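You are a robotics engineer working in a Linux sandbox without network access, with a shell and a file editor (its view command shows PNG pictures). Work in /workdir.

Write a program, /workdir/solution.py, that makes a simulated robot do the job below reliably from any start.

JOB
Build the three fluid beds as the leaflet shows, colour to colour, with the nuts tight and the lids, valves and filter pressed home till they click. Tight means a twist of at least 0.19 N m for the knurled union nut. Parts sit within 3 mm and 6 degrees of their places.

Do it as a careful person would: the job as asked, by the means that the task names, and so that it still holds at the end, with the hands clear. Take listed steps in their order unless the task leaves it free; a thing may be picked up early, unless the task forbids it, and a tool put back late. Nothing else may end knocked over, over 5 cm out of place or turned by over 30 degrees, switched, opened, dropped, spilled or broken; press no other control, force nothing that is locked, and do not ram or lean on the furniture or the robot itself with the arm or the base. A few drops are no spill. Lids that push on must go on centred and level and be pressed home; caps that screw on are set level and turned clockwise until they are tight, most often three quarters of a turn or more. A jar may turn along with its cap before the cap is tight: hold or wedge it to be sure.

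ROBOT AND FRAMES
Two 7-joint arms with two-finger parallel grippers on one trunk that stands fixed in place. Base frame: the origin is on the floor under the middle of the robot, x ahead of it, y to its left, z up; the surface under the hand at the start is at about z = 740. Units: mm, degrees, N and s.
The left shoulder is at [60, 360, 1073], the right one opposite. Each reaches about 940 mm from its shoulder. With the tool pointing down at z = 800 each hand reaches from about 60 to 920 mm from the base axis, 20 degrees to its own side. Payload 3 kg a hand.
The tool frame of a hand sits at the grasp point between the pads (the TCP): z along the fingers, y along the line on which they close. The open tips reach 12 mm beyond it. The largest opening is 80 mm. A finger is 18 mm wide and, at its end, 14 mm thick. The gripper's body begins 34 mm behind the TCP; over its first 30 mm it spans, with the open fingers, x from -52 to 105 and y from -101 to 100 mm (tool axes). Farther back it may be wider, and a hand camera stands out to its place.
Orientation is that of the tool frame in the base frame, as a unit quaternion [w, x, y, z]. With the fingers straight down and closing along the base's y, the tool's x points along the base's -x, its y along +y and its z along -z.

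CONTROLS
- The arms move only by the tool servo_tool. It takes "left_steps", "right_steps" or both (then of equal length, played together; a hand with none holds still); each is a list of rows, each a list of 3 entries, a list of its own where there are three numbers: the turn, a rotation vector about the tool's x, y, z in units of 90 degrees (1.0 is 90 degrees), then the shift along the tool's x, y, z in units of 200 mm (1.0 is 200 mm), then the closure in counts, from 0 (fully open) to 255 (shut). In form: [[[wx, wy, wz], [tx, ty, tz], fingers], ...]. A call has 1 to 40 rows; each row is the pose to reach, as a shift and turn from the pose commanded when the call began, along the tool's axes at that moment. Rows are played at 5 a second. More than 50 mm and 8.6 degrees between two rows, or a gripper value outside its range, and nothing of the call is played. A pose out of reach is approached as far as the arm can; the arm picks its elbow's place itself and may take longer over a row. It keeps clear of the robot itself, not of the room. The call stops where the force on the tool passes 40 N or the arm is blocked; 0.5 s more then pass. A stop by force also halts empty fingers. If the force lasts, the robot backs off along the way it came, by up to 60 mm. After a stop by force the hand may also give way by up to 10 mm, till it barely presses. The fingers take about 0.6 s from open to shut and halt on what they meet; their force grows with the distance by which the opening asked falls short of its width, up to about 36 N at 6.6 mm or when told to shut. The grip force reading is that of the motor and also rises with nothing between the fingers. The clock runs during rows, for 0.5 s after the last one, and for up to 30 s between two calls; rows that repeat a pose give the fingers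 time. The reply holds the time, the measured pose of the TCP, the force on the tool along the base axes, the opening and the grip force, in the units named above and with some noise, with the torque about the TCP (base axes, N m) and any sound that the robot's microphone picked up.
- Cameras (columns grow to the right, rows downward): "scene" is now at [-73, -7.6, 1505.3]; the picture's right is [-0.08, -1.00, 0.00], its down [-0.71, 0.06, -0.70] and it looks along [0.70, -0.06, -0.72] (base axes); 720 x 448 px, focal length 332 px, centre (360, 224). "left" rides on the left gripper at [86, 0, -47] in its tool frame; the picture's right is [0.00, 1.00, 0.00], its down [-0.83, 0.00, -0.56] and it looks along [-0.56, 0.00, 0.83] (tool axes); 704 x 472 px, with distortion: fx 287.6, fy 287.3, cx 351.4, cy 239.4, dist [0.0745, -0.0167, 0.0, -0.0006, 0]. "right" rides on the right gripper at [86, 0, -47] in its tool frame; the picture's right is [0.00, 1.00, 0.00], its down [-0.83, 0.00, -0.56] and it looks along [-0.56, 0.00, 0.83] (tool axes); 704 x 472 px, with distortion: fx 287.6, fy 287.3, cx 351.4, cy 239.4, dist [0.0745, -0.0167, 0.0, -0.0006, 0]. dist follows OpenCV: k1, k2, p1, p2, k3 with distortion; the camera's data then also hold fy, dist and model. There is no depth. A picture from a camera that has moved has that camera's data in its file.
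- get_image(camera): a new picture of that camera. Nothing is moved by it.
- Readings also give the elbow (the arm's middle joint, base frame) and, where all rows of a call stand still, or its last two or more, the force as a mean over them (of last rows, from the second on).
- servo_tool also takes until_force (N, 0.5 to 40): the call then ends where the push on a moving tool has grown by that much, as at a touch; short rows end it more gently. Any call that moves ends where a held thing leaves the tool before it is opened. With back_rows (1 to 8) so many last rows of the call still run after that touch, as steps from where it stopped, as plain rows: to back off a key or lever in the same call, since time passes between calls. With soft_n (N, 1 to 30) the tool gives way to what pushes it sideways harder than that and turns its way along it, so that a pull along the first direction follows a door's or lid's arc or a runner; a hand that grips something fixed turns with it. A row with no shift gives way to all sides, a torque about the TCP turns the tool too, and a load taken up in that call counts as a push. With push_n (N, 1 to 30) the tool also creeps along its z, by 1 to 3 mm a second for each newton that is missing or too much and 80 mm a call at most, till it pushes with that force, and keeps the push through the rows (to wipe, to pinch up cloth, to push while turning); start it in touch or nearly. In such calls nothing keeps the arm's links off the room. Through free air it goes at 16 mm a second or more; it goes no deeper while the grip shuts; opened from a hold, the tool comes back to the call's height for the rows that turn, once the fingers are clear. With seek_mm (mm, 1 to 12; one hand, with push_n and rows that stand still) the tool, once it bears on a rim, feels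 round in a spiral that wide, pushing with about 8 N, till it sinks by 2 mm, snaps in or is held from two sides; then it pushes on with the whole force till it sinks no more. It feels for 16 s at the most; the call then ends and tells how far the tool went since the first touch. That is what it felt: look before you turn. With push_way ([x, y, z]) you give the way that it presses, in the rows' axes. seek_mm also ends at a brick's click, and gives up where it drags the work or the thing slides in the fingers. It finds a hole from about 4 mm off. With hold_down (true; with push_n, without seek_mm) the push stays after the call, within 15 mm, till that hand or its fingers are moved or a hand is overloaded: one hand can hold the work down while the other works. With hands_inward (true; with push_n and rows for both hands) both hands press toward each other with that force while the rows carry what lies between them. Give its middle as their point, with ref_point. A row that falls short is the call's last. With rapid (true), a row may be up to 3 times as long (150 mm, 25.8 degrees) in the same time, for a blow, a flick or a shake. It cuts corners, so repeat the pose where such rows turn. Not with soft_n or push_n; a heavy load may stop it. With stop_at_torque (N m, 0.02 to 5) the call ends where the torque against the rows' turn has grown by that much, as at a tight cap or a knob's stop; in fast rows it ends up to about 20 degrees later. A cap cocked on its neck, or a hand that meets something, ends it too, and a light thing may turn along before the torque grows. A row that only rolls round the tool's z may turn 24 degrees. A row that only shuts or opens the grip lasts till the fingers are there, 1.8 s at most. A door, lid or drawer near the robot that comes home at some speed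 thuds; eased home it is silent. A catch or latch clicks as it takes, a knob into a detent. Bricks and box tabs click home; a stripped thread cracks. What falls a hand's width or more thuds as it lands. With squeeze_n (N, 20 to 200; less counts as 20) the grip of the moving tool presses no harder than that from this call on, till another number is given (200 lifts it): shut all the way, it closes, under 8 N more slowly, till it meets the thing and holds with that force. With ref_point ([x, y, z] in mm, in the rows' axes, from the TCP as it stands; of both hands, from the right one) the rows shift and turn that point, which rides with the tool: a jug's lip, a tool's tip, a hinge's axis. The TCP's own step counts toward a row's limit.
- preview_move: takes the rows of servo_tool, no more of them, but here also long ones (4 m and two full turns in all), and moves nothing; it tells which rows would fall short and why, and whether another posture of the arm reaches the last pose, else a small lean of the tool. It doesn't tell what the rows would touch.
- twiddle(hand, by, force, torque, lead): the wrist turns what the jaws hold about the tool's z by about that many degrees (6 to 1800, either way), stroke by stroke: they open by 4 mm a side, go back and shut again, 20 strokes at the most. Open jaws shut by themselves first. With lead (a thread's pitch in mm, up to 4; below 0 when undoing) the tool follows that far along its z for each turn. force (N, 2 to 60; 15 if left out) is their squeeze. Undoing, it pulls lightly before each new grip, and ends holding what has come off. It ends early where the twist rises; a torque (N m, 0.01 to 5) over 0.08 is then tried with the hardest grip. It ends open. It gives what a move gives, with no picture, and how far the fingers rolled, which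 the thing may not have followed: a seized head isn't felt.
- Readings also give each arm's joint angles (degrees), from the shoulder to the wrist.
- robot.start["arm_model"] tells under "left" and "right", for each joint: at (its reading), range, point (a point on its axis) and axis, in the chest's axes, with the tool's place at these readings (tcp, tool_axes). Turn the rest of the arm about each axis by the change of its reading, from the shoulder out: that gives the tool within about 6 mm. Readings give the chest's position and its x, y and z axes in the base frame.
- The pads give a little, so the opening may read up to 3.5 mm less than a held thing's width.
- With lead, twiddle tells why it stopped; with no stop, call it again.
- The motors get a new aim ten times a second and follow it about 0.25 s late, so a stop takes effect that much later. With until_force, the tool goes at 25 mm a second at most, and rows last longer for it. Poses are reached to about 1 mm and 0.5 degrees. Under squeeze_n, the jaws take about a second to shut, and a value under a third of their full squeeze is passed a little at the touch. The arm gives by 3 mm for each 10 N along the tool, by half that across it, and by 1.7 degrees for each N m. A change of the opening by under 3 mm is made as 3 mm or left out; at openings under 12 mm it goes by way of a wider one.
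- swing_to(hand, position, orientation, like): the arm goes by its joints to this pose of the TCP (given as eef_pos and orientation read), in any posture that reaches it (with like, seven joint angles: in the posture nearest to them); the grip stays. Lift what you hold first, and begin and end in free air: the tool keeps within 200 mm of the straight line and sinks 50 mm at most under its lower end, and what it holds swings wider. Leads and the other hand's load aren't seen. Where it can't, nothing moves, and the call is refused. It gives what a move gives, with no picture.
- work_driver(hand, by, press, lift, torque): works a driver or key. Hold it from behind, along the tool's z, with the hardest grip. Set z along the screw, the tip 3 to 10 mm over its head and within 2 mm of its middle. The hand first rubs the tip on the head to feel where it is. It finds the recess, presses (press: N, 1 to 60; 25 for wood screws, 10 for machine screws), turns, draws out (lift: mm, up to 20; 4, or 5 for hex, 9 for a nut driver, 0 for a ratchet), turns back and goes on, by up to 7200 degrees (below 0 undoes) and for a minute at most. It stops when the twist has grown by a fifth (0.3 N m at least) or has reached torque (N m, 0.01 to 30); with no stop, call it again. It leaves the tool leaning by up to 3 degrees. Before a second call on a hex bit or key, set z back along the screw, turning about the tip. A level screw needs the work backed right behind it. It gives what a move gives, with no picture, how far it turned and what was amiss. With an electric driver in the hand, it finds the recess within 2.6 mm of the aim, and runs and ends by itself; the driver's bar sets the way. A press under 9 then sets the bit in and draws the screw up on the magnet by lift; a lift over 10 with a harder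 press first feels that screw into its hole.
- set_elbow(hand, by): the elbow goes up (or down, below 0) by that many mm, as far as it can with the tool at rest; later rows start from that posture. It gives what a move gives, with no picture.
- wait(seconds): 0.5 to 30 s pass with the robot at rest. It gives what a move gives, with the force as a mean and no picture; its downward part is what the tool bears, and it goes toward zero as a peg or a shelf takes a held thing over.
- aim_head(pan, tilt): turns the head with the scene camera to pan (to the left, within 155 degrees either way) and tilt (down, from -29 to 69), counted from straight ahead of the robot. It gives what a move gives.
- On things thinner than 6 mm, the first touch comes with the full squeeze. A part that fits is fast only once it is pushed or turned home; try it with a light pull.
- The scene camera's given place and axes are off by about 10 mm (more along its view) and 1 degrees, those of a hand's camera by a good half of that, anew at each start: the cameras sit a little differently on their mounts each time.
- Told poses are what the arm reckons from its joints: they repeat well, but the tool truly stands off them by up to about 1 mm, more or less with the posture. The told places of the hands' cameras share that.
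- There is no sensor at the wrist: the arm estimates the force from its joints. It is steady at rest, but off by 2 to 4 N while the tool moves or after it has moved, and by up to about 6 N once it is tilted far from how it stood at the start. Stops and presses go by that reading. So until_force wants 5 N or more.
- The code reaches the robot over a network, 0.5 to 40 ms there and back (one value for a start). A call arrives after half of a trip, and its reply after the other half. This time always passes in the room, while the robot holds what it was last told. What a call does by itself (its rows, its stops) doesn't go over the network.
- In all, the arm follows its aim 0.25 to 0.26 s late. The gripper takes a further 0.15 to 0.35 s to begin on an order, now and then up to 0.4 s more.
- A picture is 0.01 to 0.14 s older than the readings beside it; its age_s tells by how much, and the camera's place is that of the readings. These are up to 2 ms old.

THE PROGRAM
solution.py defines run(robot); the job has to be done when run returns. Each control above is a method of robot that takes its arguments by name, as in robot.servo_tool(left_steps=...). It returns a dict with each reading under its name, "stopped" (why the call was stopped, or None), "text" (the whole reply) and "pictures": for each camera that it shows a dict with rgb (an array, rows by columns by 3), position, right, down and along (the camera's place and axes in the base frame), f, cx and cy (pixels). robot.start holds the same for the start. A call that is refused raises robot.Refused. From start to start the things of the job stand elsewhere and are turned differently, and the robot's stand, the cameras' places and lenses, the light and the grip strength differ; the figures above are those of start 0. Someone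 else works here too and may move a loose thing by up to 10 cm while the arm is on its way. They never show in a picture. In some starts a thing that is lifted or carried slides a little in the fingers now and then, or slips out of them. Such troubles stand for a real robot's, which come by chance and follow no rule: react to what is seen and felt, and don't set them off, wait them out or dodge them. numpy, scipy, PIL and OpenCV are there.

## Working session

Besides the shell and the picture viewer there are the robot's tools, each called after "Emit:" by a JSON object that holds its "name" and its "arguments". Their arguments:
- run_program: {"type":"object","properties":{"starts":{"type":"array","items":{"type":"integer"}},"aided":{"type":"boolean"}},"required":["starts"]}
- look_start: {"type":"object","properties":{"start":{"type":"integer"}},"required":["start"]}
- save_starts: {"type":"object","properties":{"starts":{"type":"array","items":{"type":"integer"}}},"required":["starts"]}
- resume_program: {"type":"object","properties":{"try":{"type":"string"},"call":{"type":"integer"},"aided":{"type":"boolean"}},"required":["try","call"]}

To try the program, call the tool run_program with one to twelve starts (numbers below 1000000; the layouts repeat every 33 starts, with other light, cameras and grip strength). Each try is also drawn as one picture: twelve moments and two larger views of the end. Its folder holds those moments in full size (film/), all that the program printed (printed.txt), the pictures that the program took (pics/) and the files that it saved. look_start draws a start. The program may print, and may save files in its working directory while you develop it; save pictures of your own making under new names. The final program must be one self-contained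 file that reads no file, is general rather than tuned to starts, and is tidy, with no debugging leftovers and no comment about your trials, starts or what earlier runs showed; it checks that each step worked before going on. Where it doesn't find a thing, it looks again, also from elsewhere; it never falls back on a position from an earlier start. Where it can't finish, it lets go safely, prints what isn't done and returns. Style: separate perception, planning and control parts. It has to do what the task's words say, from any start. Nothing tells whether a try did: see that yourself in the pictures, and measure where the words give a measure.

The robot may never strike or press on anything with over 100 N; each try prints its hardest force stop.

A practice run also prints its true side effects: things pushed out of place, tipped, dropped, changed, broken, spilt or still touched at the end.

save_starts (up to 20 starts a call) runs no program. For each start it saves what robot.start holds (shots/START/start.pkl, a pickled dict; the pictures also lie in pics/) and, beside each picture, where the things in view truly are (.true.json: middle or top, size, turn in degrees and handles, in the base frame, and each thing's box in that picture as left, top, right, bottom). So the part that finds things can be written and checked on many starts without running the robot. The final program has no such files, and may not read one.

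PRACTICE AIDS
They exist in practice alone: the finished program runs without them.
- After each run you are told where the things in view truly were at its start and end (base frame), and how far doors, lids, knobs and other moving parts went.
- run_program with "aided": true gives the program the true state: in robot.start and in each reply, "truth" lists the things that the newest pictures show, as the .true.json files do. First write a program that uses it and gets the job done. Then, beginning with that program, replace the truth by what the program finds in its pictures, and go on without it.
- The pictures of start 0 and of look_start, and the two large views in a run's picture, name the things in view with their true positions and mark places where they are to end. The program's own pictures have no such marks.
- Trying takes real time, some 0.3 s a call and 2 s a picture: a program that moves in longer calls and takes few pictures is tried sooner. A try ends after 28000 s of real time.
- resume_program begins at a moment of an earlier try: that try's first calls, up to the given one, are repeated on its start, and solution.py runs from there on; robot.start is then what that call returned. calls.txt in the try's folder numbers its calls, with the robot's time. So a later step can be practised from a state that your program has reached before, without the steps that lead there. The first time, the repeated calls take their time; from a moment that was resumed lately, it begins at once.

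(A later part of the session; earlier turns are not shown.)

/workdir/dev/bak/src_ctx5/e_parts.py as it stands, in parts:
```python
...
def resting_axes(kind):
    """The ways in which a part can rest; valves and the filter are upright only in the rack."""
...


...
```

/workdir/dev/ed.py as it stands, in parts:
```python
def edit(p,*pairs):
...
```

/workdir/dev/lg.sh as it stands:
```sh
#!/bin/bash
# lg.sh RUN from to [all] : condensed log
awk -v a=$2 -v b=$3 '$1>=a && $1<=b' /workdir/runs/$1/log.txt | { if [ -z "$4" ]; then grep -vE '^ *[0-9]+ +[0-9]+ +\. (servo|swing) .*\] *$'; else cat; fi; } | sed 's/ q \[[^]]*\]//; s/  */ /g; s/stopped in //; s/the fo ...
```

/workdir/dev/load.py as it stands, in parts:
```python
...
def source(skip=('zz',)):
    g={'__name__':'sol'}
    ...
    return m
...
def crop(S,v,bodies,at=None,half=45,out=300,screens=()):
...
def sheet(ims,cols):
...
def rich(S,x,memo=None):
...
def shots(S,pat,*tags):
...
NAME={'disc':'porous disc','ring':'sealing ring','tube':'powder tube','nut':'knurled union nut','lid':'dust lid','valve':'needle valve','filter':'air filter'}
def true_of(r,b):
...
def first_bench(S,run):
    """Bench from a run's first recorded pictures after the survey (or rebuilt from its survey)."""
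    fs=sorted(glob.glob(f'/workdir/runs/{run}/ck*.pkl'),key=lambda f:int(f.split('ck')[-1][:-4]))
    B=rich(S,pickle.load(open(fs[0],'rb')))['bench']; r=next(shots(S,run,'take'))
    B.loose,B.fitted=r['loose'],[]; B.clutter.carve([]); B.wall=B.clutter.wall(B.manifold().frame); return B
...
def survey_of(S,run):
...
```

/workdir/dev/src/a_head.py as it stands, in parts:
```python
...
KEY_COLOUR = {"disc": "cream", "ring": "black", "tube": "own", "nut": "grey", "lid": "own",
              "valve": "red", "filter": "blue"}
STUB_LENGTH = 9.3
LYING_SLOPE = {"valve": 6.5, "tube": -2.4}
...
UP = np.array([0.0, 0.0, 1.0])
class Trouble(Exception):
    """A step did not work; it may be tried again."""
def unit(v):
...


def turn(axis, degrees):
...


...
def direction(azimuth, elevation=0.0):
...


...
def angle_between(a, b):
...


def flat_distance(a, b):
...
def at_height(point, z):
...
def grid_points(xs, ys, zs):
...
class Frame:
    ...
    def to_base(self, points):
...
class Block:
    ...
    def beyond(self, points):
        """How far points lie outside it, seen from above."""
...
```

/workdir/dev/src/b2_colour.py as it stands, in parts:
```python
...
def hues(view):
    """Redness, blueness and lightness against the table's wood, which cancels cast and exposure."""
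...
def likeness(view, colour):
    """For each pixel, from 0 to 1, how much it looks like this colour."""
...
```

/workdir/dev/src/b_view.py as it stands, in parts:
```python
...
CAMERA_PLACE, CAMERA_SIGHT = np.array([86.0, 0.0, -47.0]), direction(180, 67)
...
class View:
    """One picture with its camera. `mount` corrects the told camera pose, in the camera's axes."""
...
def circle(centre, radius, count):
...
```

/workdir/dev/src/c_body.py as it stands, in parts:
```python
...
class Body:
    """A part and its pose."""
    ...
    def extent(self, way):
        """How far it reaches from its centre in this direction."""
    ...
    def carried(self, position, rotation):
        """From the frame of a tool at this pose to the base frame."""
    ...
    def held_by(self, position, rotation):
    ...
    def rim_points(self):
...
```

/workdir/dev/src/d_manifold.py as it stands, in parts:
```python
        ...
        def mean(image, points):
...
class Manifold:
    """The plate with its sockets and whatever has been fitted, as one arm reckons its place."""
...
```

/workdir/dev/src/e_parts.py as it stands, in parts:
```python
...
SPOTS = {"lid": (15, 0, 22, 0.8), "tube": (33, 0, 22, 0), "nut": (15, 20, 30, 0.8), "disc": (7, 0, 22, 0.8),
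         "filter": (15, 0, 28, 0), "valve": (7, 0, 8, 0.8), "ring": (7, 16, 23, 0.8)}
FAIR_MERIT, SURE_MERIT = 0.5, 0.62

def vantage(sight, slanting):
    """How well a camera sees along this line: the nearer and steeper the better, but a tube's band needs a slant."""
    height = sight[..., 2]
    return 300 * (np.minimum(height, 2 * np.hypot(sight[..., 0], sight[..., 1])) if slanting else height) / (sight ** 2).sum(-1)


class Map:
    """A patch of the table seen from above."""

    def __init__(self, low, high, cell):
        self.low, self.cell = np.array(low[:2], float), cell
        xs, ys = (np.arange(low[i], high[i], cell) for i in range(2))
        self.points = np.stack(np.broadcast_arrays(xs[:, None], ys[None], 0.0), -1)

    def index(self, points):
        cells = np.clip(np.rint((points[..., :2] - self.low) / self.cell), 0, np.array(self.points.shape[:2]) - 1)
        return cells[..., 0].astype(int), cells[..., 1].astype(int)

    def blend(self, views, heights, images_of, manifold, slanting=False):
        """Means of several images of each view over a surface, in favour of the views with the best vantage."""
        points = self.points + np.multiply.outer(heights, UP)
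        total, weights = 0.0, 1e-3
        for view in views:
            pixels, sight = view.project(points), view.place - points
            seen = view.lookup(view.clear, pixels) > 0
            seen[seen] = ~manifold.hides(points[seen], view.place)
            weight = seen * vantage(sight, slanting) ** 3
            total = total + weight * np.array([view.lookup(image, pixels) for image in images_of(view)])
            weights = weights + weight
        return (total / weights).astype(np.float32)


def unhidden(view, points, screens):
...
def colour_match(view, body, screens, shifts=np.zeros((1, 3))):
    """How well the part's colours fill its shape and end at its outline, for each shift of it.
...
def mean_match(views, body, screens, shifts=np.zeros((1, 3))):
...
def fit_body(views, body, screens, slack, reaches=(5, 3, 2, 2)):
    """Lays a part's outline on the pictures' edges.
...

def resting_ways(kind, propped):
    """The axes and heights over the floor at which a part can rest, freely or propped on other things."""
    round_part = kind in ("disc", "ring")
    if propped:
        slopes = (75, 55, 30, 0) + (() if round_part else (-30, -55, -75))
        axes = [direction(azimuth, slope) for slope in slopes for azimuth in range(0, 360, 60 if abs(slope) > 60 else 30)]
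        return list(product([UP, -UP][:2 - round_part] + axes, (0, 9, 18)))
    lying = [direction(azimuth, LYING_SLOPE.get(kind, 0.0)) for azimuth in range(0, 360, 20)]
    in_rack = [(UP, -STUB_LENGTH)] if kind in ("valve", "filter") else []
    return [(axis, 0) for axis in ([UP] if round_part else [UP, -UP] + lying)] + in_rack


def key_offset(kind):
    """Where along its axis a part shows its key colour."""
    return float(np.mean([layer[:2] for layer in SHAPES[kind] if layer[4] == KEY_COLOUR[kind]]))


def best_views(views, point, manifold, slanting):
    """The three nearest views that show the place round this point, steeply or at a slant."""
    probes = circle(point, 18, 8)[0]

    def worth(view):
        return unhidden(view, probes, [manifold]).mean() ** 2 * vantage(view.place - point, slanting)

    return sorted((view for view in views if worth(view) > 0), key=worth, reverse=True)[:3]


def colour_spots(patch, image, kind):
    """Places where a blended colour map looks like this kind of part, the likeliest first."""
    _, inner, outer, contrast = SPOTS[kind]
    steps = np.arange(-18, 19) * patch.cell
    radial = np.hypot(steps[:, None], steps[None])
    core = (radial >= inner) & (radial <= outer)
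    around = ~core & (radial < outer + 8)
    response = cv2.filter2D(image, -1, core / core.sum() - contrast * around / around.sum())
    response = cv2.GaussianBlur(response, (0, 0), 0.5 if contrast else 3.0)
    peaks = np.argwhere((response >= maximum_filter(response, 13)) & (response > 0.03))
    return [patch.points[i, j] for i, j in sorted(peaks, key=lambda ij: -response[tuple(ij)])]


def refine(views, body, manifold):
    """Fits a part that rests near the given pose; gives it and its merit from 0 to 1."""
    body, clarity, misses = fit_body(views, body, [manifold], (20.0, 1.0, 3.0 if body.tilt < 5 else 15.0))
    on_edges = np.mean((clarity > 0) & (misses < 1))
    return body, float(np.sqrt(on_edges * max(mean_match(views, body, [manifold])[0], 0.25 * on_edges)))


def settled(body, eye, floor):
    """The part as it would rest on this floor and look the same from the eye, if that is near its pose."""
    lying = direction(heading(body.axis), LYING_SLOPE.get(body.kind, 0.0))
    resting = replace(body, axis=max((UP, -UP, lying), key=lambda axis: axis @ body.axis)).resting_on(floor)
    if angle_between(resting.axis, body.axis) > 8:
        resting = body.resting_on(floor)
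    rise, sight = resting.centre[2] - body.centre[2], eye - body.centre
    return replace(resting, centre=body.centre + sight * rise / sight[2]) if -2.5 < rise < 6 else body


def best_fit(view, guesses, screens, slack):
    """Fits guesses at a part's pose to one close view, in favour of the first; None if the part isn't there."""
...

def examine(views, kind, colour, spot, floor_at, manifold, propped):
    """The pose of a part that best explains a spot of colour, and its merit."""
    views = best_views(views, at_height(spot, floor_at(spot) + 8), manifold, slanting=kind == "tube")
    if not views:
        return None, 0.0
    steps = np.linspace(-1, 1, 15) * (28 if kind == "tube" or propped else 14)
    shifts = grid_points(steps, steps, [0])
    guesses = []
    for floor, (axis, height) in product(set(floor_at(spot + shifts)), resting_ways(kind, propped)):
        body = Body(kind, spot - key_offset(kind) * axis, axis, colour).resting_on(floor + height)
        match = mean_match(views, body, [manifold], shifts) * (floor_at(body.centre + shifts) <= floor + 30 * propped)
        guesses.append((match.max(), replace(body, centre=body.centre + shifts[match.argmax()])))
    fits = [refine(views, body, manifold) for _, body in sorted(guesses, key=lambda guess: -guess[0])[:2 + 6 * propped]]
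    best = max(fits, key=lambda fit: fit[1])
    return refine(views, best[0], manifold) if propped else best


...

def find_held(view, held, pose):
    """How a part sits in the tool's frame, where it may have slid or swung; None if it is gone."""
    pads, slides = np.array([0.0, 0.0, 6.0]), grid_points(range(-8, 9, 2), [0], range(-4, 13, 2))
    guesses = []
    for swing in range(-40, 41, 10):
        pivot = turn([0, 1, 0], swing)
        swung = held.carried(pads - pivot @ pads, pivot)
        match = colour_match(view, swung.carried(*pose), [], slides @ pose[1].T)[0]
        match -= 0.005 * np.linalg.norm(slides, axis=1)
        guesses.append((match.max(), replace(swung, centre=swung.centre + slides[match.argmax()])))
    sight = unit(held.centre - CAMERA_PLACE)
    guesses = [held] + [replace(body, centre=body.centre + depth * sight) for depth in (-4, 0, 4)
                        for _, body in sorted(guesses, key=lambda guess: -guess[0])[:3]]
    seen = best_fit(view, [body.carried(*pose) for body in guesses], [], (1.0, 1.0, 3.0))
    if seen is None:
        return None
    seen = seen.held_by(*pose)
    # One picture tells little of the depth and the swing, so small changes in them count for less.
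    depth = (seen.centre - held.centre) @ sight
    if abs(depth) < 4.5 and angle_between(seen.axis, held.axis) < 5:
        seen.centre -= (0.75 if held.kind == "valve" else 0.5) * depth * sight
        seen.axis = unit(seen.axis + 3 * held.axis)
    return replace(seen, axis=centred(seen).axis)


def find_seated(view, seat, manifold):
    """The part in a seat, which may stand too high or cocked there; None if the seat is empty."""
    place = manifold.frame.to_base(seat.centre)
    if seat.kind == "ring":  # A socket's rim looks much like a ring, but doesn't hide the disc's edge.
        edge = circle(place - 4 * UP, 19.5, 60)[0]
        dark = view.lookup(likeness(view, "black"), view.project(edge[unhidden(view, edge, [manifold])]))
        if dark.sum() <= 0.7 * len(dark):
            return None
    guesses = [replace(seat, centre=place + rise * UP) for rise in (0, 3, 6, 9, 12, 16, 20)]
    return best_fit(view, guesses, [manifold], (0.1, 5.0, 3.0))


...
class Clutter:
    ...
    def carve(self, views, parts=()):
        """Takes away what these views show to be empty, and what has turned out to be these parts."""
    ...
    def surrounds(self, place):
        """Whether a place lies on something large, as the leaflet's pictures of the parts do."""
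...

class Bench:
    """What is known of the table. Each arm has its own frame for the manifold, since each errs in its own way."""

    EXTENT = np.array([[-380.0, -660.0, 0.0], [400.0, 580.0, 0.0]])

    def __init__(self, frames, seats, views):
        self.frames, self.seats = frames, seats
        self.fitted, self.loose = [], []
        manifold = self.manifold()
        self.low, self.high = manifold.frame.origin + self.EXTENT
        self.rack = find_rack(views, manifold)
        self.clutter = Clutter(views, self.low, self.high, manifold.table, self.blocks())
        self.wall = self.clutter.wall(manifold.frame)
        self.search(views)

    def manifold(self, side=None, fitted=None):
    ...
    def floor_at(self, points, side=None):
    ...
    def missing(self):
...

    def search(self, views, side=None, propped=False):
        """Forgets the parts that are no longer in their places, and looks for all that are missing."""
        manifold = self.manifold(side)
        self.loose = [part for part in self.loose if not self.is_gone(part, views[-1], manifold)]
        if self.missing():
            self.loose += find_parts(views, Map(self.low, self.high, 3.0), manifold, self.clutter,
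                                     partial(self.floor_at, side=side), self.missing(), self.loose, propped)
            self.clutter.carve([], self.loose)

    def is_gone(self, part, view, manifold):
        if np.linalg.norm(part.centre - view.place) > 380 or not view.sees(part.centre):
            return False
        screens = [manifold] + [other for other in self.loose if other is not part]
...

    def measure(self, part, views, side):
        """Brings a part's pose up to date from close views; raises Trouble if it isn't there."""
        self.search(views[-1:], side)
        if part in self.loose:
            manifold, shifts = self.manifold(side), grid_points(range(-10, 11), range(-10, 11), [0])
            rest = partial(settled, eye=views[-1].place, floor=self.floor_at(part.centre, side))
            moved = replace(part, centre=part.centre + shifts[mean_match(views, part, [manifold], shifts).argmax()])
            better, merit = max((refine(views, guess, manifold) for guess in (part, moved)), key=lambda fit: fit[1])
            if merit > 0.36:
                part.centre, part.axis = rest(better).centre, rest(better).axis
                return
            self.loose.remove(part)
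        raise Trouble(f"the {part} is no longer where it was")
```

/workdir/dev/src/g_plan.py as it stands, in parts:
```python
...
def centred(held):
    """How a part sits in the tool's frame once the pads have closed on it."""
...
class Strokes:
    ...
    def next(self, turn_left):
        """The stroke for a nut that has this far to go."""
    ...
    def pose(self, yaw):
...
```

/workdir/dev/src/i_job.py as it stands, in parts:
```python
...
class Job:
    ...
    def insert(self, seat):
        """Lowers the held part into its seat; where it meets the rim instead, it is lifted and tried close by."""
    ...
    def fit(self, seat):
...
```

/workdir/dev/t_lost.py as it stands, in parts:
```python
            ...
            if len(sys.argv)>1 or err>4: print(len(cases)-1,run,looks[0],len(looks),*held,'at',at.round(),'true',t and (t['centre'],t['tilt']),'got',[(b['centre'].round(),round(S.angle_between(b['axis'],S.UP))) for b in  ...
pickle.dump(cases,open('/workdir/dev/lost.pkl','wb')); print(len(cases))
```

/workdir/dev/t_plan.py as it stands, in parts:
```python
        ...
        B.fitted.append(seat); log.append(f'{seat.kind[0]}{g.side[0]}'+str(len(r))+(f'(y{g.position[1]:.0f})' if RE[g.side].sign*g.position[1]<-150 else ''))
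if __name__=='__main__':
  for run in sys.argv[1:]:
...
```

```bash
cd /workdir/dev; cp -r src bak/src_ctx6
cat > /tmp/a.py <<'E'
import sys; sys.path.insert(0,'/workdir/dev')
from load import *
S=source(); ims=[]
for run,n,at in (('027_start0',203,[655,94,788]),('027_start0',205,[655,94,788]),('027_start1',382,[558,33,772]),('027_start13',311,[634,-11,795]),('027_start9',260,[664,-52,796]),('027_start10',90,[627,-15,785])):
    r=rich(S,pickle.load(open(f'/workdir/runs/{run}/v{n:04d}.pkl','rb'))); r['pic']['rgb']=cv2.imdecode(r['pic']['rgb'],1); v=S.View(r['pic'],r['mount'],r['tool'])
    at=np.array(at,float); a=crop(S,v,[],at,70,220); h=S.hues(v); k=S.likeness(v,'black').astype(float)
    v.rgb=np.repeat((k*255).astype(np.uint8)[...,None],3,2); b=crop(S,v,[],at,70,220)
    v.rgb=cv2.applyColorMap(np.clip(-h[2]*127,0,255).astype(np.uint8),cv2.COLORMAP_JET)[...,::-1].copy(); ims.append((a,b,crop(S,v,[],at,70,220)))
sheet([x[i] for i in range(3) for x in ims],6)
E
rm -f /tmp/m.png; python /tmp/a.py; sed -n '/^class Manifold/,/^def /p' src/d_manifold.py
```

```text
class Manifold:
    """The plate with its sockets and whatever has been fitted, as one arm reckons its place."""

    def __init__(self, frame, fitted=()):
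        self.frame = frame
        self.plate = Block(frame, PLATE_X, PLATE_Y)
        self.table = frame.origin[2] - PLATE_HEIGHT
        sockets = [Body("socket", np.array([0, y, SOCKET_HEIGHT])) for y in SOCKET_Y]
        self.bodies = [replace(body, centre=frame.to_base(body.centre)) for body in sockets + list(fitted)
                       if body.kind not in ("disc", "ring")]

    def distance(self, points):
        return np.min([solid.distance(points) for solid in [self.plate] + self.bodies], 0)

    def hides(self, points, eye):
        below = self.frame.origin[2] - points[..., 2:]
        rise = (eye - points) * below / np.maximum(eye[2] - points[..., 2:], below + 1e-3)
        hidden = (below[..., 0] > 0.5) & (np.minimum(self.plate.beyond(points + rise),
                                                     self.plate.beyond(points + rise / 2)) < 1)
        for body in self.bodies:
            near = unit(points - eye) @ unit(body.centre - eye) > np.cos(45 / np.linalg.norm(body.centre - eye))
            hidden[near] |= body.hides(points[near], eye)
        return hidden

    def outline(self, eye):
        curves = [circle(centre, radius, 20) for centre, radius in HOLES] + [plate_border()]
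        for y in SOCKET_Y:
            curves += [circle(np.array([0, y, 0]), COLLAR_RADIUS, 40)]
            curves += [circle(np.array([0, y, SOCKET_HEIGHT]), r, 40) for r in SHAPES["socket"][0][2:4]]
        points = self.frame.to_base(np.vstack([c[0] for c in curves]))
        tangents = np.vstack([c[1] for c in curves]) @ turn(UP, self.frame.yaw).T
        shown = ~self.hides(points, eye)
        return points[shown], tangents[shown]


def calibrate(views, holes, frame):
```

View /tmp/m.png

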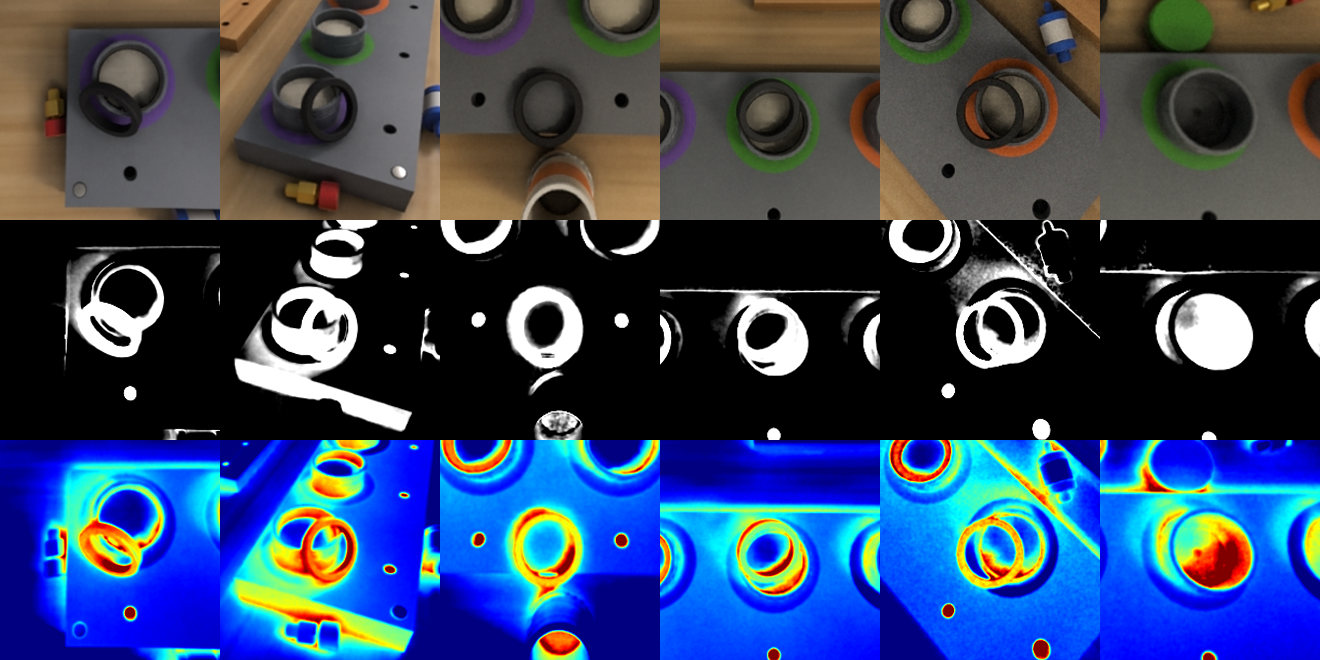

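```bash
cd /workdir/dev; cat ed.py; cat > /tmp/a.py <<'E'
import sys; sys.path.insert(0,'/workdir/dev')
from load import *
S=source(); C=pickle.load(open('lost.pkl','rb'))
def get(run,n):
    r=rich(S,pickle.load(open(f'/workdir/runs/{run}/v{n:04d}.pkl','rb'))); r['pic']['rgb']=cv2.imdecode(r['pic']['rgb'],1); r['view']=S.View(r['pic'],r['mount'],r['tool']); return r
for i in (6,9,28,123,127,131,138,151,153,26,114):
    c=C[i]; R=[get(c['run'],n) for n in c['looks'][:3]]; V=[r['view'] for r in R]; M=S.Manifold(R[0]['frame'],R[0]['fitted']); t=c['true']
    f=[S.refine(V,S.Body(c['kind'],np.array(t['centre']),S.direction(a,90-t['tilt']),c['colour']),M) for a in range(0,360,15)]; b,m=max(f,key=lambda x:x[1])
    print(i,c['kind'],t['centre'],t['tilt'],'->',b.centre,round(b.tilt),'merit %.2f match %.2f'%(m,S.mean_match(V,b,[M])[0]),end=' | ')
    floor=lambda p:np.where(M.plate.beyond(p)<0,M.frame.origin[2],M.table)
    for pr in (0,1):
        t0=time.time(); b,m=S.examine(V,c['kind'],c['colour'],S.at_height(t['centre'],0)+[5,5,0],floor,M,pr); print(b.centre.round(),round(b.tilt),'%.2f %.0fs'%(m,time.time()-t0),end=' | ')
    print()
E
python /tmp/a.py
```

```text
def edit(p,*pairs):
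    s=open('/workdir/dev/src/'+p).read()
    for a,b in pairs:
        if isinstance(a,tuple):
            i=s.index(a[0]); j=s.index(a[1],i) if a[1] else len(s); s=s[:i]+b+s[j:]
        else:
            assert s.count(a)==1,(p,a,s.count(a)); s=s.replace(a,b)
    open('/workdir/dev/src/'+p,'w').write(s)
6 ring [655.0, 94.0, 788.0] 57 -> [654.71  94.   787.95] 56 merit 0.72 match 0.61 | [668. 101. 772.] 2 0.19 0s | [650. 105. 761.] 93 0.50 2s | 
9 tube [741.0, -86.0, 775.0] 55 -> [741.25 -86.72 775.13] 54 merit 0.83 match 0.89 | [751. -86. 761.] 98 0.50 0s | [741. -87. 775.] 54 0.83 3s | 
28 ring [558.0, 33.0, 772.0] 0 -> [558.91  33.57 772.36] 0 merit 0.63 match 0.52 | [559.  34. 772.] 0 0.63 0s | [552.  37. 757.] 54 0.56 2s | 
123 disc [771.0, 94.0, 754.0] 27 -> [770.05  94.5  754.01] 27 merit 0.93 match 0.94 | [770.  94. 746.] 2 0.64 0s | [770.  95. 754.] 27 0.93 1s | 
127 ring [634.0, -11.0, 795.0] 30 -> [632.99 -10.2  795.18] 30 merit 0.63 match 0.47 | [643.  -4. 772.] 1 0.20 0s | [647.   5. 756.] 42 0.43 2s | 
131 ring [642.0, -11.0, 796.0] 180 -> [641.   -10.75 795.84] 180 merit 0.66 match 0.49 | [663.  -1. 771.] 5 0.35 0s | [650. -15. 757.] 33 0.49 3s | 
138 tube [625.0, 79.0, 822.0] 13 -> [623.99  79.4  821.8 ] 13 merit 0.81 match 0.79 | [659. 105. 799.] 178 0.27 0s | [624.  79. 822.] 13 0.80 4s | 
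151 disc [650.0, 165.0, 784.0] 36 -> [649.85 163.7  785.3 ] 36 merit 0.94 match 0.93 | [650. 163. 774.] 1 0.65 0s | [650. 164. 785.] 36 0.94 2s | 
153 ring [664.0, -52.0, 796.0] 0 -> [663.32 -53.72 796.31] 0 merit 0.71 match 0.60 | [675. -57. 771.] 0 0.28 0s | [663. -54. 796.] 0 0.71 2s | 
26 disc [627.0, -110.0, 776.0] 0 -> [ 624.97 -109.93  776.11] 3 merit 0.79 match 0.77 | [ 631. -103.  773.] 2 0.59 0s | [ 624. -109.  779.] 11 0.73 2s | 
114 disc [677.0, 130.0, 776.0] 0 -> [674.85 130.26 776.42] 4 merit 0.78 match 0.75 | [680. 132. 773.] 1 0.58 0s | [675. 130. 777.] 4 0.81 2s | 
```

```bash
cd /workdir/dev; cat > /tmp/e.py <<'E'
import sys; sys.path.insert(0,'/workdir/dev')
from ed import edit
edit('e_parts.py',
(('def vantage','class Map'),'''def vantage(sight, slanting):
    """How well a camera sees along this line: the nearer and steeper the better, but a tube's band needs a slant."""
    height, aside = sight[..., 2], np.hypot(sight[..., 0], sight[..., 1])
    return 300 * (np.minimum(height, 2 * aside) if slanting else height) / (height ** 2 + aside ** 2)


'''),
(('def resting_ways','def key_offset'),'''def resting_axes(kind, propped):
    """The ways in which a part can point when it rests freely, or propped on other things."""
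    two_sided = kind in ("disc", "ring")
    axes = [UP] if two_sided else [UP, -UP]
    if propped or not two_sided:
        axes += [direction(azimuth, LYING_SLOPE.get(kind, 0.0)) for azimuth in range(0, 360, 20)]
    if propped:
        axes += [direction(azimuth, sign * slope) for sign in (1, -1)[:2 - two_sided]
                 for slope, step in ((18, 20), (37, 24), (56, 30), (73, 60)) for azimuth in range(0, 360, step)]
    return axes


'''),
(('def best_views','def colour_spots'),'''def best_views(views, point, screens, slanting):
    """The three nearest views that show the place round this point, steeply or at a slant."""
    probes = circle(point, 18, 8)[0]

    def worth(view):
        return unhidden(view, probes, screens).mean() ** 2 * vantage(view.place - point, slanting)

    return sorted((view for view in views if worth(view) > 0), key=worth, reverse=True)[:3]


'''),
(('def refine','def settled'),'''def refine(views, body, screens):
    """Fits a part that rests near the given pose; gives it and its merit from 0 to 1."""
    body, clarity, misses = fit_body(views, body, screens, (20.0, 1.0, 3.0 if body.tilt < 5 else 15.0))
    on_edges = np.mean((clarity > 0) & (misses < 1))
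    return body, float(np.sqrt(on_edges * max(mean_match(views, body, screens)[0], 0.25 * on_edges)))


'''),
(('def examine','def find_held'),''),
(('def find_held','def find_seated'),'''def find_held(view, held, pose):
    """How a part sits in the tool's frame, and whether it has slid or swung there."""
    pads, slides = np.array([0.0, 0.0, 6.0]), grid_points(range(-8, 9, 2), [0], range(-4, 19, 2))
    guesses = []
    for swing in range(-40, 41, 10):
        pivot = turn([0, 1, 0], swing)
        swung = held.carried(pads - pivot @ pads, pivot)
        match = colour_match(view, swung.carried(*pose), [], slides @ pose[1].T)[0]
        match -= 0.005 * np.linalg.norm(slides, axis=1)
        guesses.append((match.max(), replace(swung, centre=swung.centre + slides[match.argmax()])))
    sight = unit(held.centre - CAMERA_PLACE)
    guesses = [held] + [replace(body, centre=body.centre + depth * sight) for depth in (-4, 0, 4)
                        for _, body in sorted(guesses, key=lambda guess: -guess[0])[:3]]
    seen = best_fit(view, [body.carried(*pose) for body in guesses], [], (1.0, 1.0, 3.0))
    if seen is None:
        return held, False
    seen = seen.held_by(*pose)
    seen.axis = centred(seen).axis
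    depth = (seen.centre - held.centre) @ sight
    slid = np.linalg.norm((seen.centre - held.centre - depth * sight)[::2]) > 4 or angle_between(seen.axis, held.axis) > 11
    if not slid:  # One picture tells little of the depth and the swing, so changes in them count for less.
        seen.centre += ((0.25 if held.kind == "valve" else 0.5) * np.clip(depth, -3, 3) - depth) * sight
        seen.axis = unit(seen.axis + 4 * held.axis)
    return seen, slid


'''),
('class Bench:','''class Finder:
    """Looks for loose parts in a few views, among the things that are known to be on the bench."""

    def __init__(self, bench, views, side, known):
        self.bench, self.views, self.known = bench, views, list(known)
        self.manifold, self.floor_at = bench.manifold(side), partial(bench.floor_at, side=side)

    def screens(self, place):
        return [self.manifold] + [part for part in self.known if flat_distance(part.centre, place) < 110]

    def top_at(self, points):
        top = self.floor_at(points)
        for body in self.manifold.bodies + self.known:
            over = np.linalg.norm((points - body.centre)[..., :2], axis=-1) < body.radius - 3
            top = np.maximum(top, over * body.top)
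        return top

    def resting_heights(self, body, shifts, propped):
        """Heights at which a part may rest, for each shift of it."""
        if propped:
            points = body.rim_points() + shifts[:, None]
            on_top = body.centre[2] + (self.top_at(points) - points[..., 2]).max(1)
            return [on_top, np.maximum(on_top - 8, self.manifold.table + body.extent(-UP))]
        on_floor = self.floor_at(body.centre + shifts) + body.extent(-UP)
        return [on_floor] + [on_floor - STUB_LENGTH] * (body.kind in ("valve", "filter") and body.tilt == 0)

    def examine(self, kind, colour, spot, propped):
        """The pose of a part that best explains a spot of colour, and its merit."""
        screens = self.screens(spot)
        point = at_height(spot, (self.top_at if propped else self.floor_at)(spot) + 8)
        views = best_views(self.views, point, screens, slanting=kind == "tube")
        if all(np.linalg.norm(view.place - point) > 430 for view in views):
            return None, 0.0
        steps = np.linspace(-1, 1, 15) * (28 if kind == "tube" or propped else 14)
        shifts = grid_points(steps, steps, [0])
        guesses = []
        for axis in resting_axes(kind, propped):
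            body = Body(kind, point - key_offset(kind) * axis, axis, colour)
            for heights in self.resting_heights(body, shifts, propped):
                centres = at_height(body.centre, 0) + shifts + heights[:, None] * UP
                middle = at_height(body.centre, heights.max())
                best = centres[mean_match(views, replace(body, centre=middle), screens, centres - middle).argmax()]
                near = centres[np.abs(heights - best[2]) < 8]
                match = mean_match(views, replace(body, centre=best), screens, near - best)
                guesses.append((match.max(), replace(body, centre=near[match.argmax()])))
        guesses.sort(key=lambda guess: -guess[0])
        best = max((refine(views, body, screens) for _, body in guesses[:10 if propped else 2]), key=lambda fit: fit[1])
        return refine(views, best[0], screens) if propped else best

    def is_taken(self, kind, place, propped):
        """Whether something else is known to be at this place. A ring can hold a small part."""
        if self.bench.clutter.surrounds(place):
            return True
        if propped:
            fitted = [replace(body, centre=self.manifold.frame.to_base(body.centre)) for body in self.bench.fitted]
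            return any(flat_distance(place, other.centre) < 9 for other in self.known + fitted if other.kind == kind)
        return any(flat_distance(place, other.centre) < 0.8 * other.radius + 8
                   for other in self.known + self.manifold.bodies
                   if other.kind == kind or "ring" not in (kind, other.kind) or other.radius > 23)

    def colour_maps(self, patch, names):
        maps = {}
        for height in {SPOTS[kind][0] for kind, _ in names}:
            level = [(kind, colour) for kind, colour in names if SPOTS[kind][0] == height]
            colours = [colour or KEY_COLOUR[kind] for kind, colour in level]
            maps.update(zip(level, patch.blend(self.views, self.floor_at(patch.points) + height,
                                               lambda view: [likeness(view, colour) for colour in colours],
                                               self.manifold, slanting=level[0][0] == "tube")))
        return maps

    def find(self, wanted, propped):
        """Adds the wanted parts, counted by (kind, colour), to those known as far as they are found; gives them all."""
        patch = Map(self.bench.low, self.bench.high, 3.0)
        maps = self.colour_maps(patch, wanted)
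        for kind, colour in sorted(wanted, key=lambda name: list(SPOTS).index(name[0])):
            count, fair = wanted[kind, colour], []
            spots = [spot for spot in colour_spots(patch, maps[kind, colour], kind)
                     if not self.is_taken(kind, spot, propped)]
            for spot in spots[:count + (5 if propped else 8)]:
                body, merit = self.examine(kind, colour, spot, propped)
                if merit > FAIR_MERIT + 0.05 * propped and not self.is_taken(kind, body.centre, propped):
                    rivals = [fit for fit in fair if flat_distance(body.centre, fit[0].centre) < 16]
                    fair = [fit for fit in fair if fit not in rivals] + [max(rivals + [(body, merit)], key=merit_of)]
                if sum(merit > SURE_MERIT + 0.08 * propped for _, merit in fair) >= count:
                    break
            self.known += [body for body, _ in sorted(fair, key=merit_of)[-count:]]
        return self.known


class Bench:'''),
('key=lambda fit: fit[1])\n        return refine','key=merit_of)\n        return refine'),
('def settled','''def merit_of(fit):
    return fit[1]


def settled'''),
('self.fitted, self.loose = [], []','self.fitted, self.loose, self.lost = [], [], []'),
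(('    def search(self','    def is_gone'),'''    def lose(self, part):
        """Gives up what was believed about a part, but for the place at which to look for it."""
        self.loose = [other for other in self.loose if other is not part]
        self.lost.append(part)

    def search(self, views, side=None, propped=False):
        """Gives up the parts that are no longer in their places, and looks for all that are missing."""
        for part in self.loose:
            if self.is_gone(part, views[-1], self.manifold(side)):
                self.lose(part)
        if self.missing():
            self.loose = Finder(self, views, side, self.loose).find(self.missing(), propped)
            self.clutter.carve([], self.loose)

'''),
(('    def measure(self',None),'''    def measure(self, part, views, side):
        """Brings a part's pose up to date from close views; raises Trouble if it isn't there."""
        self.search(views[-1:], side)
        if part in self.loose:
            finder = Finder(self, views, side, [other for other in self.loose if other is not part])
            screens, shifts = finder.screens(part.centre), grid_points(range(-10, 11), range(-10, 11), [0])
            moved = replace(part, centre=part.centre + shifts[mean_match(views, part, screens, shifts).argmax()])
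            better, merit = max((refine(views, guess, screens) for guess in (part, moved)), key=merit_of)
            if merit < 0.72 and len(views) > 1:
                other = finder.examine(part.kind, part.colour, part.centre + key_offset(part.kind) * part.axis, True)
                better, merit = other if merit_of(other) > max(merit + 0.08, FAIR_MERIT) else (better, merit)
            if merit > 0.36:
                better = settled(better, views[-1].place, finder.floor_at(better.centre))
                part.centre, part.axis = better.centre, better.axis
                return
            self.lose(part)
        raise Trouble(f"the {part} is no longer where it was")
'''))
E
python /tmp/e.py; cat > t_refind.py <<'E'
# t_refind.py [case...] : replays the near search on recorded drop cases
from load import *
S=source(); C=pickle.load(open('lost.pkl','rb'))
def get(run,n):
    r=rich(S,pickle.load(open(f'/workdir/runs/{run}/v{n:04d}.pkl','rb'))); r['pic']['rgb']=cv2.imdecode(r['pic']['rgb'],1); r['view']=S.View(r['pic'],r['mount'],r['tool']); return r
def bench(run,r):
    B=rich(S,pickle.load(open(sorted(glob.glob(f'/workdir/runs/{run}/ck*.pkl'))[0],'rb')))['bench']; B.clutter.carve([]); B.loose,B.fitted,B.lost=r['loose'],r['fitted'],[]; return B
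ex=S.Finder.examine; log=[]
def ex2(*a):
    r=ex(*a); log.append('%.2f'%r[1]); return r
S.Finder.examine=ex2
if __name__=='__main__':
  for i in map(int,sys.argv[1:]) if sys.argv[1:] else range(len(C)):
    c=C[i]; R=[get(c['run'],n) for n in c['looks'][:3]]; V=[r['view'] for r in R]; B=bench(c['run'],R[0]); t=c['true']; log.clear(); t0=time.time()
    f=S.Finder(B,V,R[0]['side'],B.loose).find(S.Counter([(c['kind'],c['colour'])]),True)[len(B.loose):]
    print(i,c['kind'],len(V),t and (t['centre'],t['tilt']),'->',[(b.centre.round().tolist(),round(b.tilt)) for b in f],*log,'%.0fs'%(time.time()-t0),'BAD' if t and (not f or np.linalg.norm(f[0].centre-t['centre'])>4) else '')
E
python t_refind.py 6 9 28 123 127 131 138 151 153 26 114 76 2 83 146 160 166 16 32 | sed 's/\.0//g'
```

```text
6 ring 3 ([655, 94, 788], 57) -> [([655, 94, 788], 56)] 00 00 0.72 4s 
9 tube 2 ([741, -86, 775], 55) -> [([741, -87, 775], 54)] 0.39 0.83 13s 
28 ring 2 ([558, 33, 772], 0) -> [([777, 123, 745], 0)] 0.73 3s BAD
123 disc 2 ([771, 94, 754], 27) -> [([770, 95, 754], 27)] 0.93 3s 
127 ring 3 ([634, -11, 795], 30) -> [([633, -10, 795], 30)] 00 0.57 0.47 0.63 00 0.63 11s 
131 ring 3 ([642, -11, 796], 180) -> [([641, -11, 796], 0)] 0.65 0.42 0.53 00 0.65 0.56 15s 
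138 tube 3 ([625, 79, 822], 13) -> [([624, 79, 822], 13)] 0.81 11s 
151 disc 2 ([650, 165, 784], 36) -> [([650, 164, 785], 36)] 0.94 3s 
153 ring 3 ([664, -52, 796], 0) -> [([663, -54, 796], 0)] 00 00 00 0.71 4s 
26 disc 3 ([627, -110, 776], 0) -> [([625, -109, 788], 1)] 0.64 00 0.41 0.46 0.52 00 15s BAD
114 disc 3 ([677, 130, 776], 0) -> [([676, 130, 788], 2)] 0.63 0.31 0.46 00 0.46 0.43 21s BAD
76 disc 2 ([627, 80, 776], 180) -> [([629, 85, 787], 27)] 0.60 00 0.56 0.39 0.45 00 12s BAD
2 tube 3 ([1052, 287, 21], 92) -> [] 0.25 11s BAD
83 valve 2 None -> [([636, 227, 758], 177)] 00 0.65 00 00 00 00 8s 
146 filter 2 None -> [([583, -180, 782], 90)] 0.87 10s 
160 valve 2 None -> [([533, 143, 749], 88)] 0.82 9s 
166 valve 2 None -> [([629, 41, 778], 83)] 0.81 8s 
16 valve 2 None -> [([617, 2, 775], 82)] 0.78 0.80 13s 
32 lid 2 None -> [([696, 243, 748], 177)] 0.90 8s 
```

```bash
cd /workdir/dev; cat t_survey.py t_meas.py t_plan.py
```

```text
from load import *
S=source()
for run in sys.argv[1:]:
    V,B,T=survey_of(S,run); t=time.time(); B=S.Bench(B.frames,B.seats,V); t=time.time()-t
    err=[(min([np.linalg.norm(p.centre-x['centre']) for x in T if x['name']==NAME[p.kind]],default=99),p) for p in B.loose]
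    print(run,'%.0fs'%t,'missing',dict(B.missing()),'clutter cells',(B.clutter.heights>0).sum(),[(str(p),round(e)) for e,p in err if e>2.5 and not(p.kind in('lid','valve','filter') and e>30)])
from load import *
S=source(); prev=None; E={}
for r in shots(S,sys.argv[1],'take'):
    b=r['subject']; v=r['view']
    views=[prev['view'],v] if prev and r['n']-prev['n']<6 and prev['subject'].kind==b.kind else [v]; prev=r
    B=object.__new__(S.Bench); B.frames={r['side']:r['frame']}; B.fitted=r['fitted']; B.loose=[b]; B.rack=None; B.search=lambda *a:None
    t=true_of(r,b); t0=time.time()
    try: B.measure(b,views,r['side'])
    except S.Trouble as e: print(r['file'],e,t and t['centre']-b.centre); continue
    if t and (len(sys.argv)>2 or np.abs(b.centre-t['centre']).max()>2): print(r['file'],len(views),b,b.centre-t['centre'],round(b.tilt),t['tilt'],'%.2fs'%(time.time()-t0))
from load import *
S=source()
start=pickle.load(open('../shots/0/start.pkl','rb')); RE={s:S.Reach(start,s) for s in('left','right')}
def lean(R): return round(np.degrees(np.arcsin(-R[2,0])))
def route(P,s,a,*k): return P.route(s,RE[s].posture(*a)[0],a,*k)
def reach(P,part,g):
    o=P.overlook(g.side,part.centre,190,S.tool_yaw(g.rotation),-20)
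    route(P,g.side,(np.array([460,380*RE[g.side].sign,1060.]),S.TOOL_DOWN),o,80,None)
    route(P,g.side,o,(S.at_height(g.position,max(part.top+32,g.position[2]+45)),g.rotation),80,None)
def aside(P,B,part,log,depth=0):
    g=P.moving_grasp(part,RE)
    if g is None:
        b=P.blocker(part)
        if b is None or depth>2: raise S.Trouble(f'cannot take {part} {part.centre}')
        log.append('blk'); aside(P,B,b,log,depth+1); return
    reach(P,part,g)
    B.loose.remove(part); e=S.resting_elevation(part); spot,yaw=P.resting_place(g.held,e,g.side); p,R=S.resting_pose(g.held,spot,yaw,e)
    route(P,g.side,(g.position+[0,0,30],g.rotation),(p+[0,0,22],R),g.width,g.held)
    q=g.held.carried(p,R).resting_on(spot[2]); B.loose.append(q); log.append(f'[{part.kind} {part.centre[0]:.0f},{part.centre[1]:.0f} {g.side[0]} l{lean(g.rotation)} w{g.width:.0f}]')
def plan_all(B,log):
    P=S.Planner(B,RE)
    for seat in B.open_seats():
        if seat.kind=='tube' and not any(f.kind=='tube' for f in B.fitted):
            while (h:=P.hemmed_in()): log.append('hem'); aside(P,B,h,log)
        if seat.kind=='lid' and not any(f.kind=='lid' for f in B.fitted):
            for nut in [f for f in B.fitted if f.kind=='nut']:
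                while (st:=P.nut_strokes(nut,B.loose)).first-st.last<8: log.append('nb'); aside(P,B,P.nut_blocker(nut),log)
                log.append(f'N{st.side[0]}{st.lean}:{st.first-st.last:.0f}')
        for k in range(6):
            part=max([p for p in B.loose if (p.kind,p.colour)==(seat.kind,seat.colour)],key=lambda p:p.centre[1])
            g=P.fitting_grasp(part,seat,RE)
            if g: break
            aside(P,B,part,log)
        reach(P,part,g); B.loose.remove(part); y=P.fitting_yaw(g.held,seat,g.side)
        r=route(P,g.side,(g.position+[0,0,30],g.rotation),S.holding_pose(g.held,B.frames[g.side].to_base(S.at_height(seat.centre,S.HEIGHTS[seat.kind][1]+15)),y),g.width,g.held)
        B.fitted.append(seat); log.append(f'{seat.kind[0]}{g.side[0]}'+str(len(r))+(f'(y{g.position[1]:.0f})' if RE[g.side].sign*g.position[1]<-150 else ''))
if __name__=='__main__':
  for run in sys.argv[1:]:
    B=first_bench(S,run); log=[]; t0=time.time()
    try: plan_all(B,log)
    except S.Trouble as e: log.append('!!! '+str(e))
    print(run,round(time.time()-t0),' '.join(log))
```

```bash
cd /workdir/dev
cat > t_meas.py <<'E'
# t_meas.py RUNPAT : replays the second close measure of each take; prints those off by >2 mm or changed in tilt
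from t_refind import *
prev=None; n=0
for r in shots(S,sys.argv[1],'take'):
    b=r['subject']; v=r['view']; second=prev and r['n']-prev['n']<6 and prev['subject'].kind==b.kind; views=[prev['view'],v] if second else [v]; prev=None if second else r
    if not second or (len(sys.argv)>2 and b.kind not in sys.argv[2:]): continue
    B=bench(r['file'].split('/')[0],r); B.search=lambda *a:None; n+=1
    t=true_of(r,b); t0=time.time(); old=b.tilt; log.clear()
    try: B.measure(b,views,r['side'])
    except S.Trouble as e: print(r['file'],e,t and t['centre']-b.centre); continue
    if t and 2<np.abs(b.centre-t['centre']).max()<30 or abs(b.tilt-old)>8: print(r['file'],b,t and b.centre-t['centre'],round(old),round(b.tilt),t and t['tilt'],log,'%.1fs'%(time.time()-t0))
print(n,'measured')
E
(python t_survey.py 026_start{0,1,2,3,4,5,8} 027_start{0,1,9,10,11,13} > /tmp/s.txt 2>&1 &) ; python t_meas.py '026_start[0458]'; python t_meas.py '027_start[9]' disc ring nut lid tube; sleep 20; cat /tmp/s.txt
```

```text
026_start4/v1124.pkl green lid [-1.87  2.08  0.66] 0 0 0 [] 0.1s
026_start5/v1065.pkl orange lid [-113.71  -40.1  -100.48] 8 0 0 [] 0.1s
026_start5/v1164.pkl the valve is no longer where it was [ 0.5  -0.78 -0.59]
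86 measured
23 measured
```

```bash
cd /workdir/dev; cat > /tmp/a.py <<'E'
import sys; sys.path.insert(0,'/workdir/dev')
from t_refind import *
ns=[int(f[-8:-4]) for f in sorted(glob.glob('/workdir/runs/026_start5/v11[56]*.pkl'))]; ns=[n for n in ns if n<=1164][-2:]
R=[get('026_start5',n) for n in ns]; b=R[-1]['subject']; V=[r['view'] for r in R]; B=bench('026_start5',R[-1]); print(ns,b.centre,b in B.loose,[(str(p),p.centre) for p in B.loose])
print(S.refine(V,b,[B.manifold()])[1])
E
python /tmp/a.py; cat /tmp/s.txt
```

```text
[1162, 1164] [484.5  -80.22 758.59] True [('filter', array([717.3 , -56.03, 751.47])), ('valve', array([ 849.22, -283.93,  748.42])), ('valve', array([484.5 , -80.22, 758.59]))]
0.591986421281317
```

```bash
cd /workdir/dev; cat /tmp/s.txt; pgrep -af t_survey; cat >> /tmp/a.py <<'E'
B.search=lambda *a:None
for side in ('left','right',None): print(side,R[-1]['side'],S.refine(V,b,[B.manifold(side)])[1],[S.refine([v],b,[B.manifold(side)])[1] for v in V])
try: B.measure(b,V,R[-1]['side']); print('ok',b.centre,b.tilt,log)
except S.Trouble as e: print(e,log)
E
python /tmp/a.py; ./lg.sh 026_start5 1154 1175 | grep -v "^ [0-9]* \. "
```

```text
026_start0 16s missing {} clutter cells 3631 [('valve', 3)]
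026_start1 16s missing {('tube', 'orange'): 1} clutter cells 4358 []
026_start2 15s missing {} clutter cells 3497 [('purple lid', 3)]
026_start3 15s missing {} clutter cells 3625 []
026_start4 15s missing {} clutter cells 3372 []
026_start5 15s missing {} clutter cells 3539 [('green tube', 3), ('nut', 3), ('valve', 4), ('ring', 3)]
026_start8 17s missing {} clutter cells 3615 []
027_start0 11s missing {} clutter cells 4318 []
027_start1 17s missing {} clutter cells 4242 []
027_start9 17s missing {} clutter cells 3744 [('valve', 3)]
027_start10 6s missing {} clutter cells 5257 []
027_start11 7s missing {} clutter cells 4572 [('valve', 5)]
027_start13 10s missing {} clutter cells 3935 []
[1162, 1164] [484.5  -80.22 758.59] True [('filter', array([717.3 , -56.03, 751.47])), ('valve', array([ 849.22, -283.93,  748.42])), ('valve', array([484.5 , -80.22, 758.59]))]
0.591986421281317
left right 0.591986421281317 [0.6205096600685361, 0.29395604395604397]
right right 0.591986421281317 [0.6205096600685361, 0.29395604395604397]
None right 0.591986421281317 [0.6205096600685361, 0.29395604395604397]
ok [484.31 -79.96 758.56] 180.0 ['0.58']
1154 1884 servo r 16 [537. -41.4 816.8] F [-2.1 -0.1 -1.9] Mz 0.14 w 0.0 STOP row 12 (right hand): the held thing left the tool
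1154 1884 the right arm was stopped: row 12 (right hand): the held thing left the tool
1155 1886 [537. -41.4 816.8]
1157 1888 find_missing
1157 1888 valve [-64. 0. 9.3] t0 h0
1157 1888 valve [485.1 -81. 758.6] t178 h134
1157 1888 valve [485.1 -81. 758.6] t178 h134 
1160 1896 take
1160 1896 valve [485.1 -81. 758.6] t178 h134 right
1160 1896 the valve is no longer where it was
1160 1896 [446.7 -41.9 875.]
1162 1900 find_missing
1162 1900 valve [-64. 0. 9.3] t0 h0
1162 1900 valve [484.5 -80.2 758.6] t179 h34
1162 1900 valve [484.5 -80.2 758.6] t179 h34 
1164 1906 take
1164 1906 valve [484.5 -80.2 758.6] t179 h34 right
1164 1906 valve [484.4 -80. 758.6] t180 h-180 true [485.0, -81.0, 758.0] tilt 180 err [-0.6 1. 0.6]
1167 1911 take
1167 1911 valve [484.4 -80. 758.6] t180 h-180 right
1167 1911 valve [484.2 -80.3 758.6] t180 h-180 true [485.0, -81.0, 758.0] tilt 180 err [-0.8 0.7 0.6]
1167 1911 valve [484.2 -80.3 758.6] t180 h-180 
1171 1917 valve [1.9 0. 1.4] t45 h180 right yaw -225 lean -45 open 29
1171 1917 6.5
```

```bash
cd /workdir/dev; cat > /tmp/a.py <<'E'
import sys; sys.path.insert(0,'/workdir/dev')
from load import *
S=source(); V,B,T=survey_of(S,'026_start1'); ex=S.Finder.examine
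def ex2(s,k,c,spot,p):
    r=ex(s,k,c,spot,p)
    if k=='tube': print(c,spot,r[0] and r[0].centre,r[0] and round(r[0].tilt),round(r[1],2))
    return r
S.Finder.examine=ex2; B=S.Bench(B.frames,B.seats,V); print([t['centre'] for t in T if 'tube' in t['name']])
E
timeout 200 python /tmp/a.py
```

```text
purple [ 453.9  -452.25    0.  ] [ 455.5  -468.96  769.9 ] 2 0.58
green [ 573.9  -674.25    0.  ] [ 586.74 -672.36  771.46] 179 0.35
green [ 582.9  -236.25    0.  ] [ 587.26 -247.03  770.57] 1 0.76
orange [510.9   15.75   0.  ] [503.47  24.68 769.96] 2 0.49
orange [618.9  -74.25   0.  ] [642.26 -65.73 787.79] 92 0.22
[[456.0, -468.0, 771.0], [588.0, -248.0, 771.0], [505.0, 25.0, 771.0]]
```

```bash
cd /workdir/dev; cat > t_merit.py <<'E'
# t_merit.py RUN... : merits of accepted and rejected candidates in surveys
from load import *
S=source(); ex=S.Finder.examine; L=[]
def ex2(s,k,c,spot,p):
    r=ex(s,k,c,spot,p); L.append(r); return r
S.Finder.examine=ex2; good={}; bad={}
for run in sys.argv[1:]:
    V,B,T=survey_of(S,run); L.clear(); B=S.Bench(B.frames,B.seats,V); best={}
    P=[(p.kind,p.centre) for p in B.loose]+[(k,np.array(t['centre'])) for t in T for k in NAME if NAME[k]==t['name']]
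    for b,m in L:
        if b is None: continue
        i=next((i for i,(k,c) in enumerate(P) if k==b.kind and S.flat_distance(c,b.centre)<25),None)
        if i is None: bad.setdefault(b.kind,[]).append(round(m,2))
        else: best[i]=max(best.get(i,0),m)
    for i,m in best.items(): good.setdefault(P[i][0],[]).append(round(m,2))
for k in good: print(k,'true',sorted(good[k])[:6],'median',np.median(good[k]),'false',sorted(bad.get(k,[]))[-4:])
E
(timeout 400 python t_merit.py 026_start{0,1,2,3,4,5,8} > /tmp/s1.txt 2>&1 &); timeout 400 python t_merit.py 027_start{0,1,9,10,11,13}; sleep 25; cat /tmp/s1.txt
```

```text
lid true [0.79, 0.82, 0.83, 0.83, 0.89, 0.9] median 0.86 false []
tube true [0.51, 0.56, 0.71, 0.77, 0.78, 0.82] median 0.775 false [0.22, 0.25, 0.33, 0.34]
nut true [0.69, 0.76, 0.77, 0.79, 0.84, 0.85] median 0.815 false []
disc true [0.77, 0.77, 0.78, 0.82, 0.83, 0.86] median 0.86 false []
filter true [0.7, 0.76, 0.77, 0.78, 0.78, 0.83] median 0.775 false [0.31, 0.37, 0.39, 0.39]
valve true [0.65, 0.66, 0.76, 0.76, 0.76, 0.77] median 0.79 false []
ring true [0.68, 0.68, 0.72, 0.74, 0.75, 0.78] median 0.75 false []
```

```bash
cd /workdir/dev; cat > /tmp/a.py <<'E'
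import sys; sys.path.insert(0,'/workdir/dev')
from load import *
S=source(); V,B,T=survey_of(S,'026_start1'); M=B.manifold(); ims=[]
for c,p in (('orange',[504,25,771.]),('purple',[456,-468,771.])):
    b=S.Body('tube',np.array(p),colour=c); vs=S.best_views(V,S.at_height(p,748),[M],True); b,m=S.refine(vs,b,[M]); print(c,b.centre,m,[ (round(S.refine([v],b,[M])[1],2),S.mean_match([v],b,[M]).round(2)) for v in vs])
    ims+=[crop(S,v,[b],half=50,out=220) for v in vs]
sheet(ims,6)
E
rm -f /tmp/m.png; timeout 200 python /tmp/a.py; cat /tmp/s1.txt
```

```text
orange [505.33  25.91 770.47] 0.6617525633967017 [(0.77, array([0.68])), (0.79, array([0.75])), (0.65, array([0.55]))]
purple [ 455.56 -468.98  769.87] 0.5880793826530121 [(0.76, array([0.75])), (0.42, array([0.])), (0.61, array([0.43]))]
```

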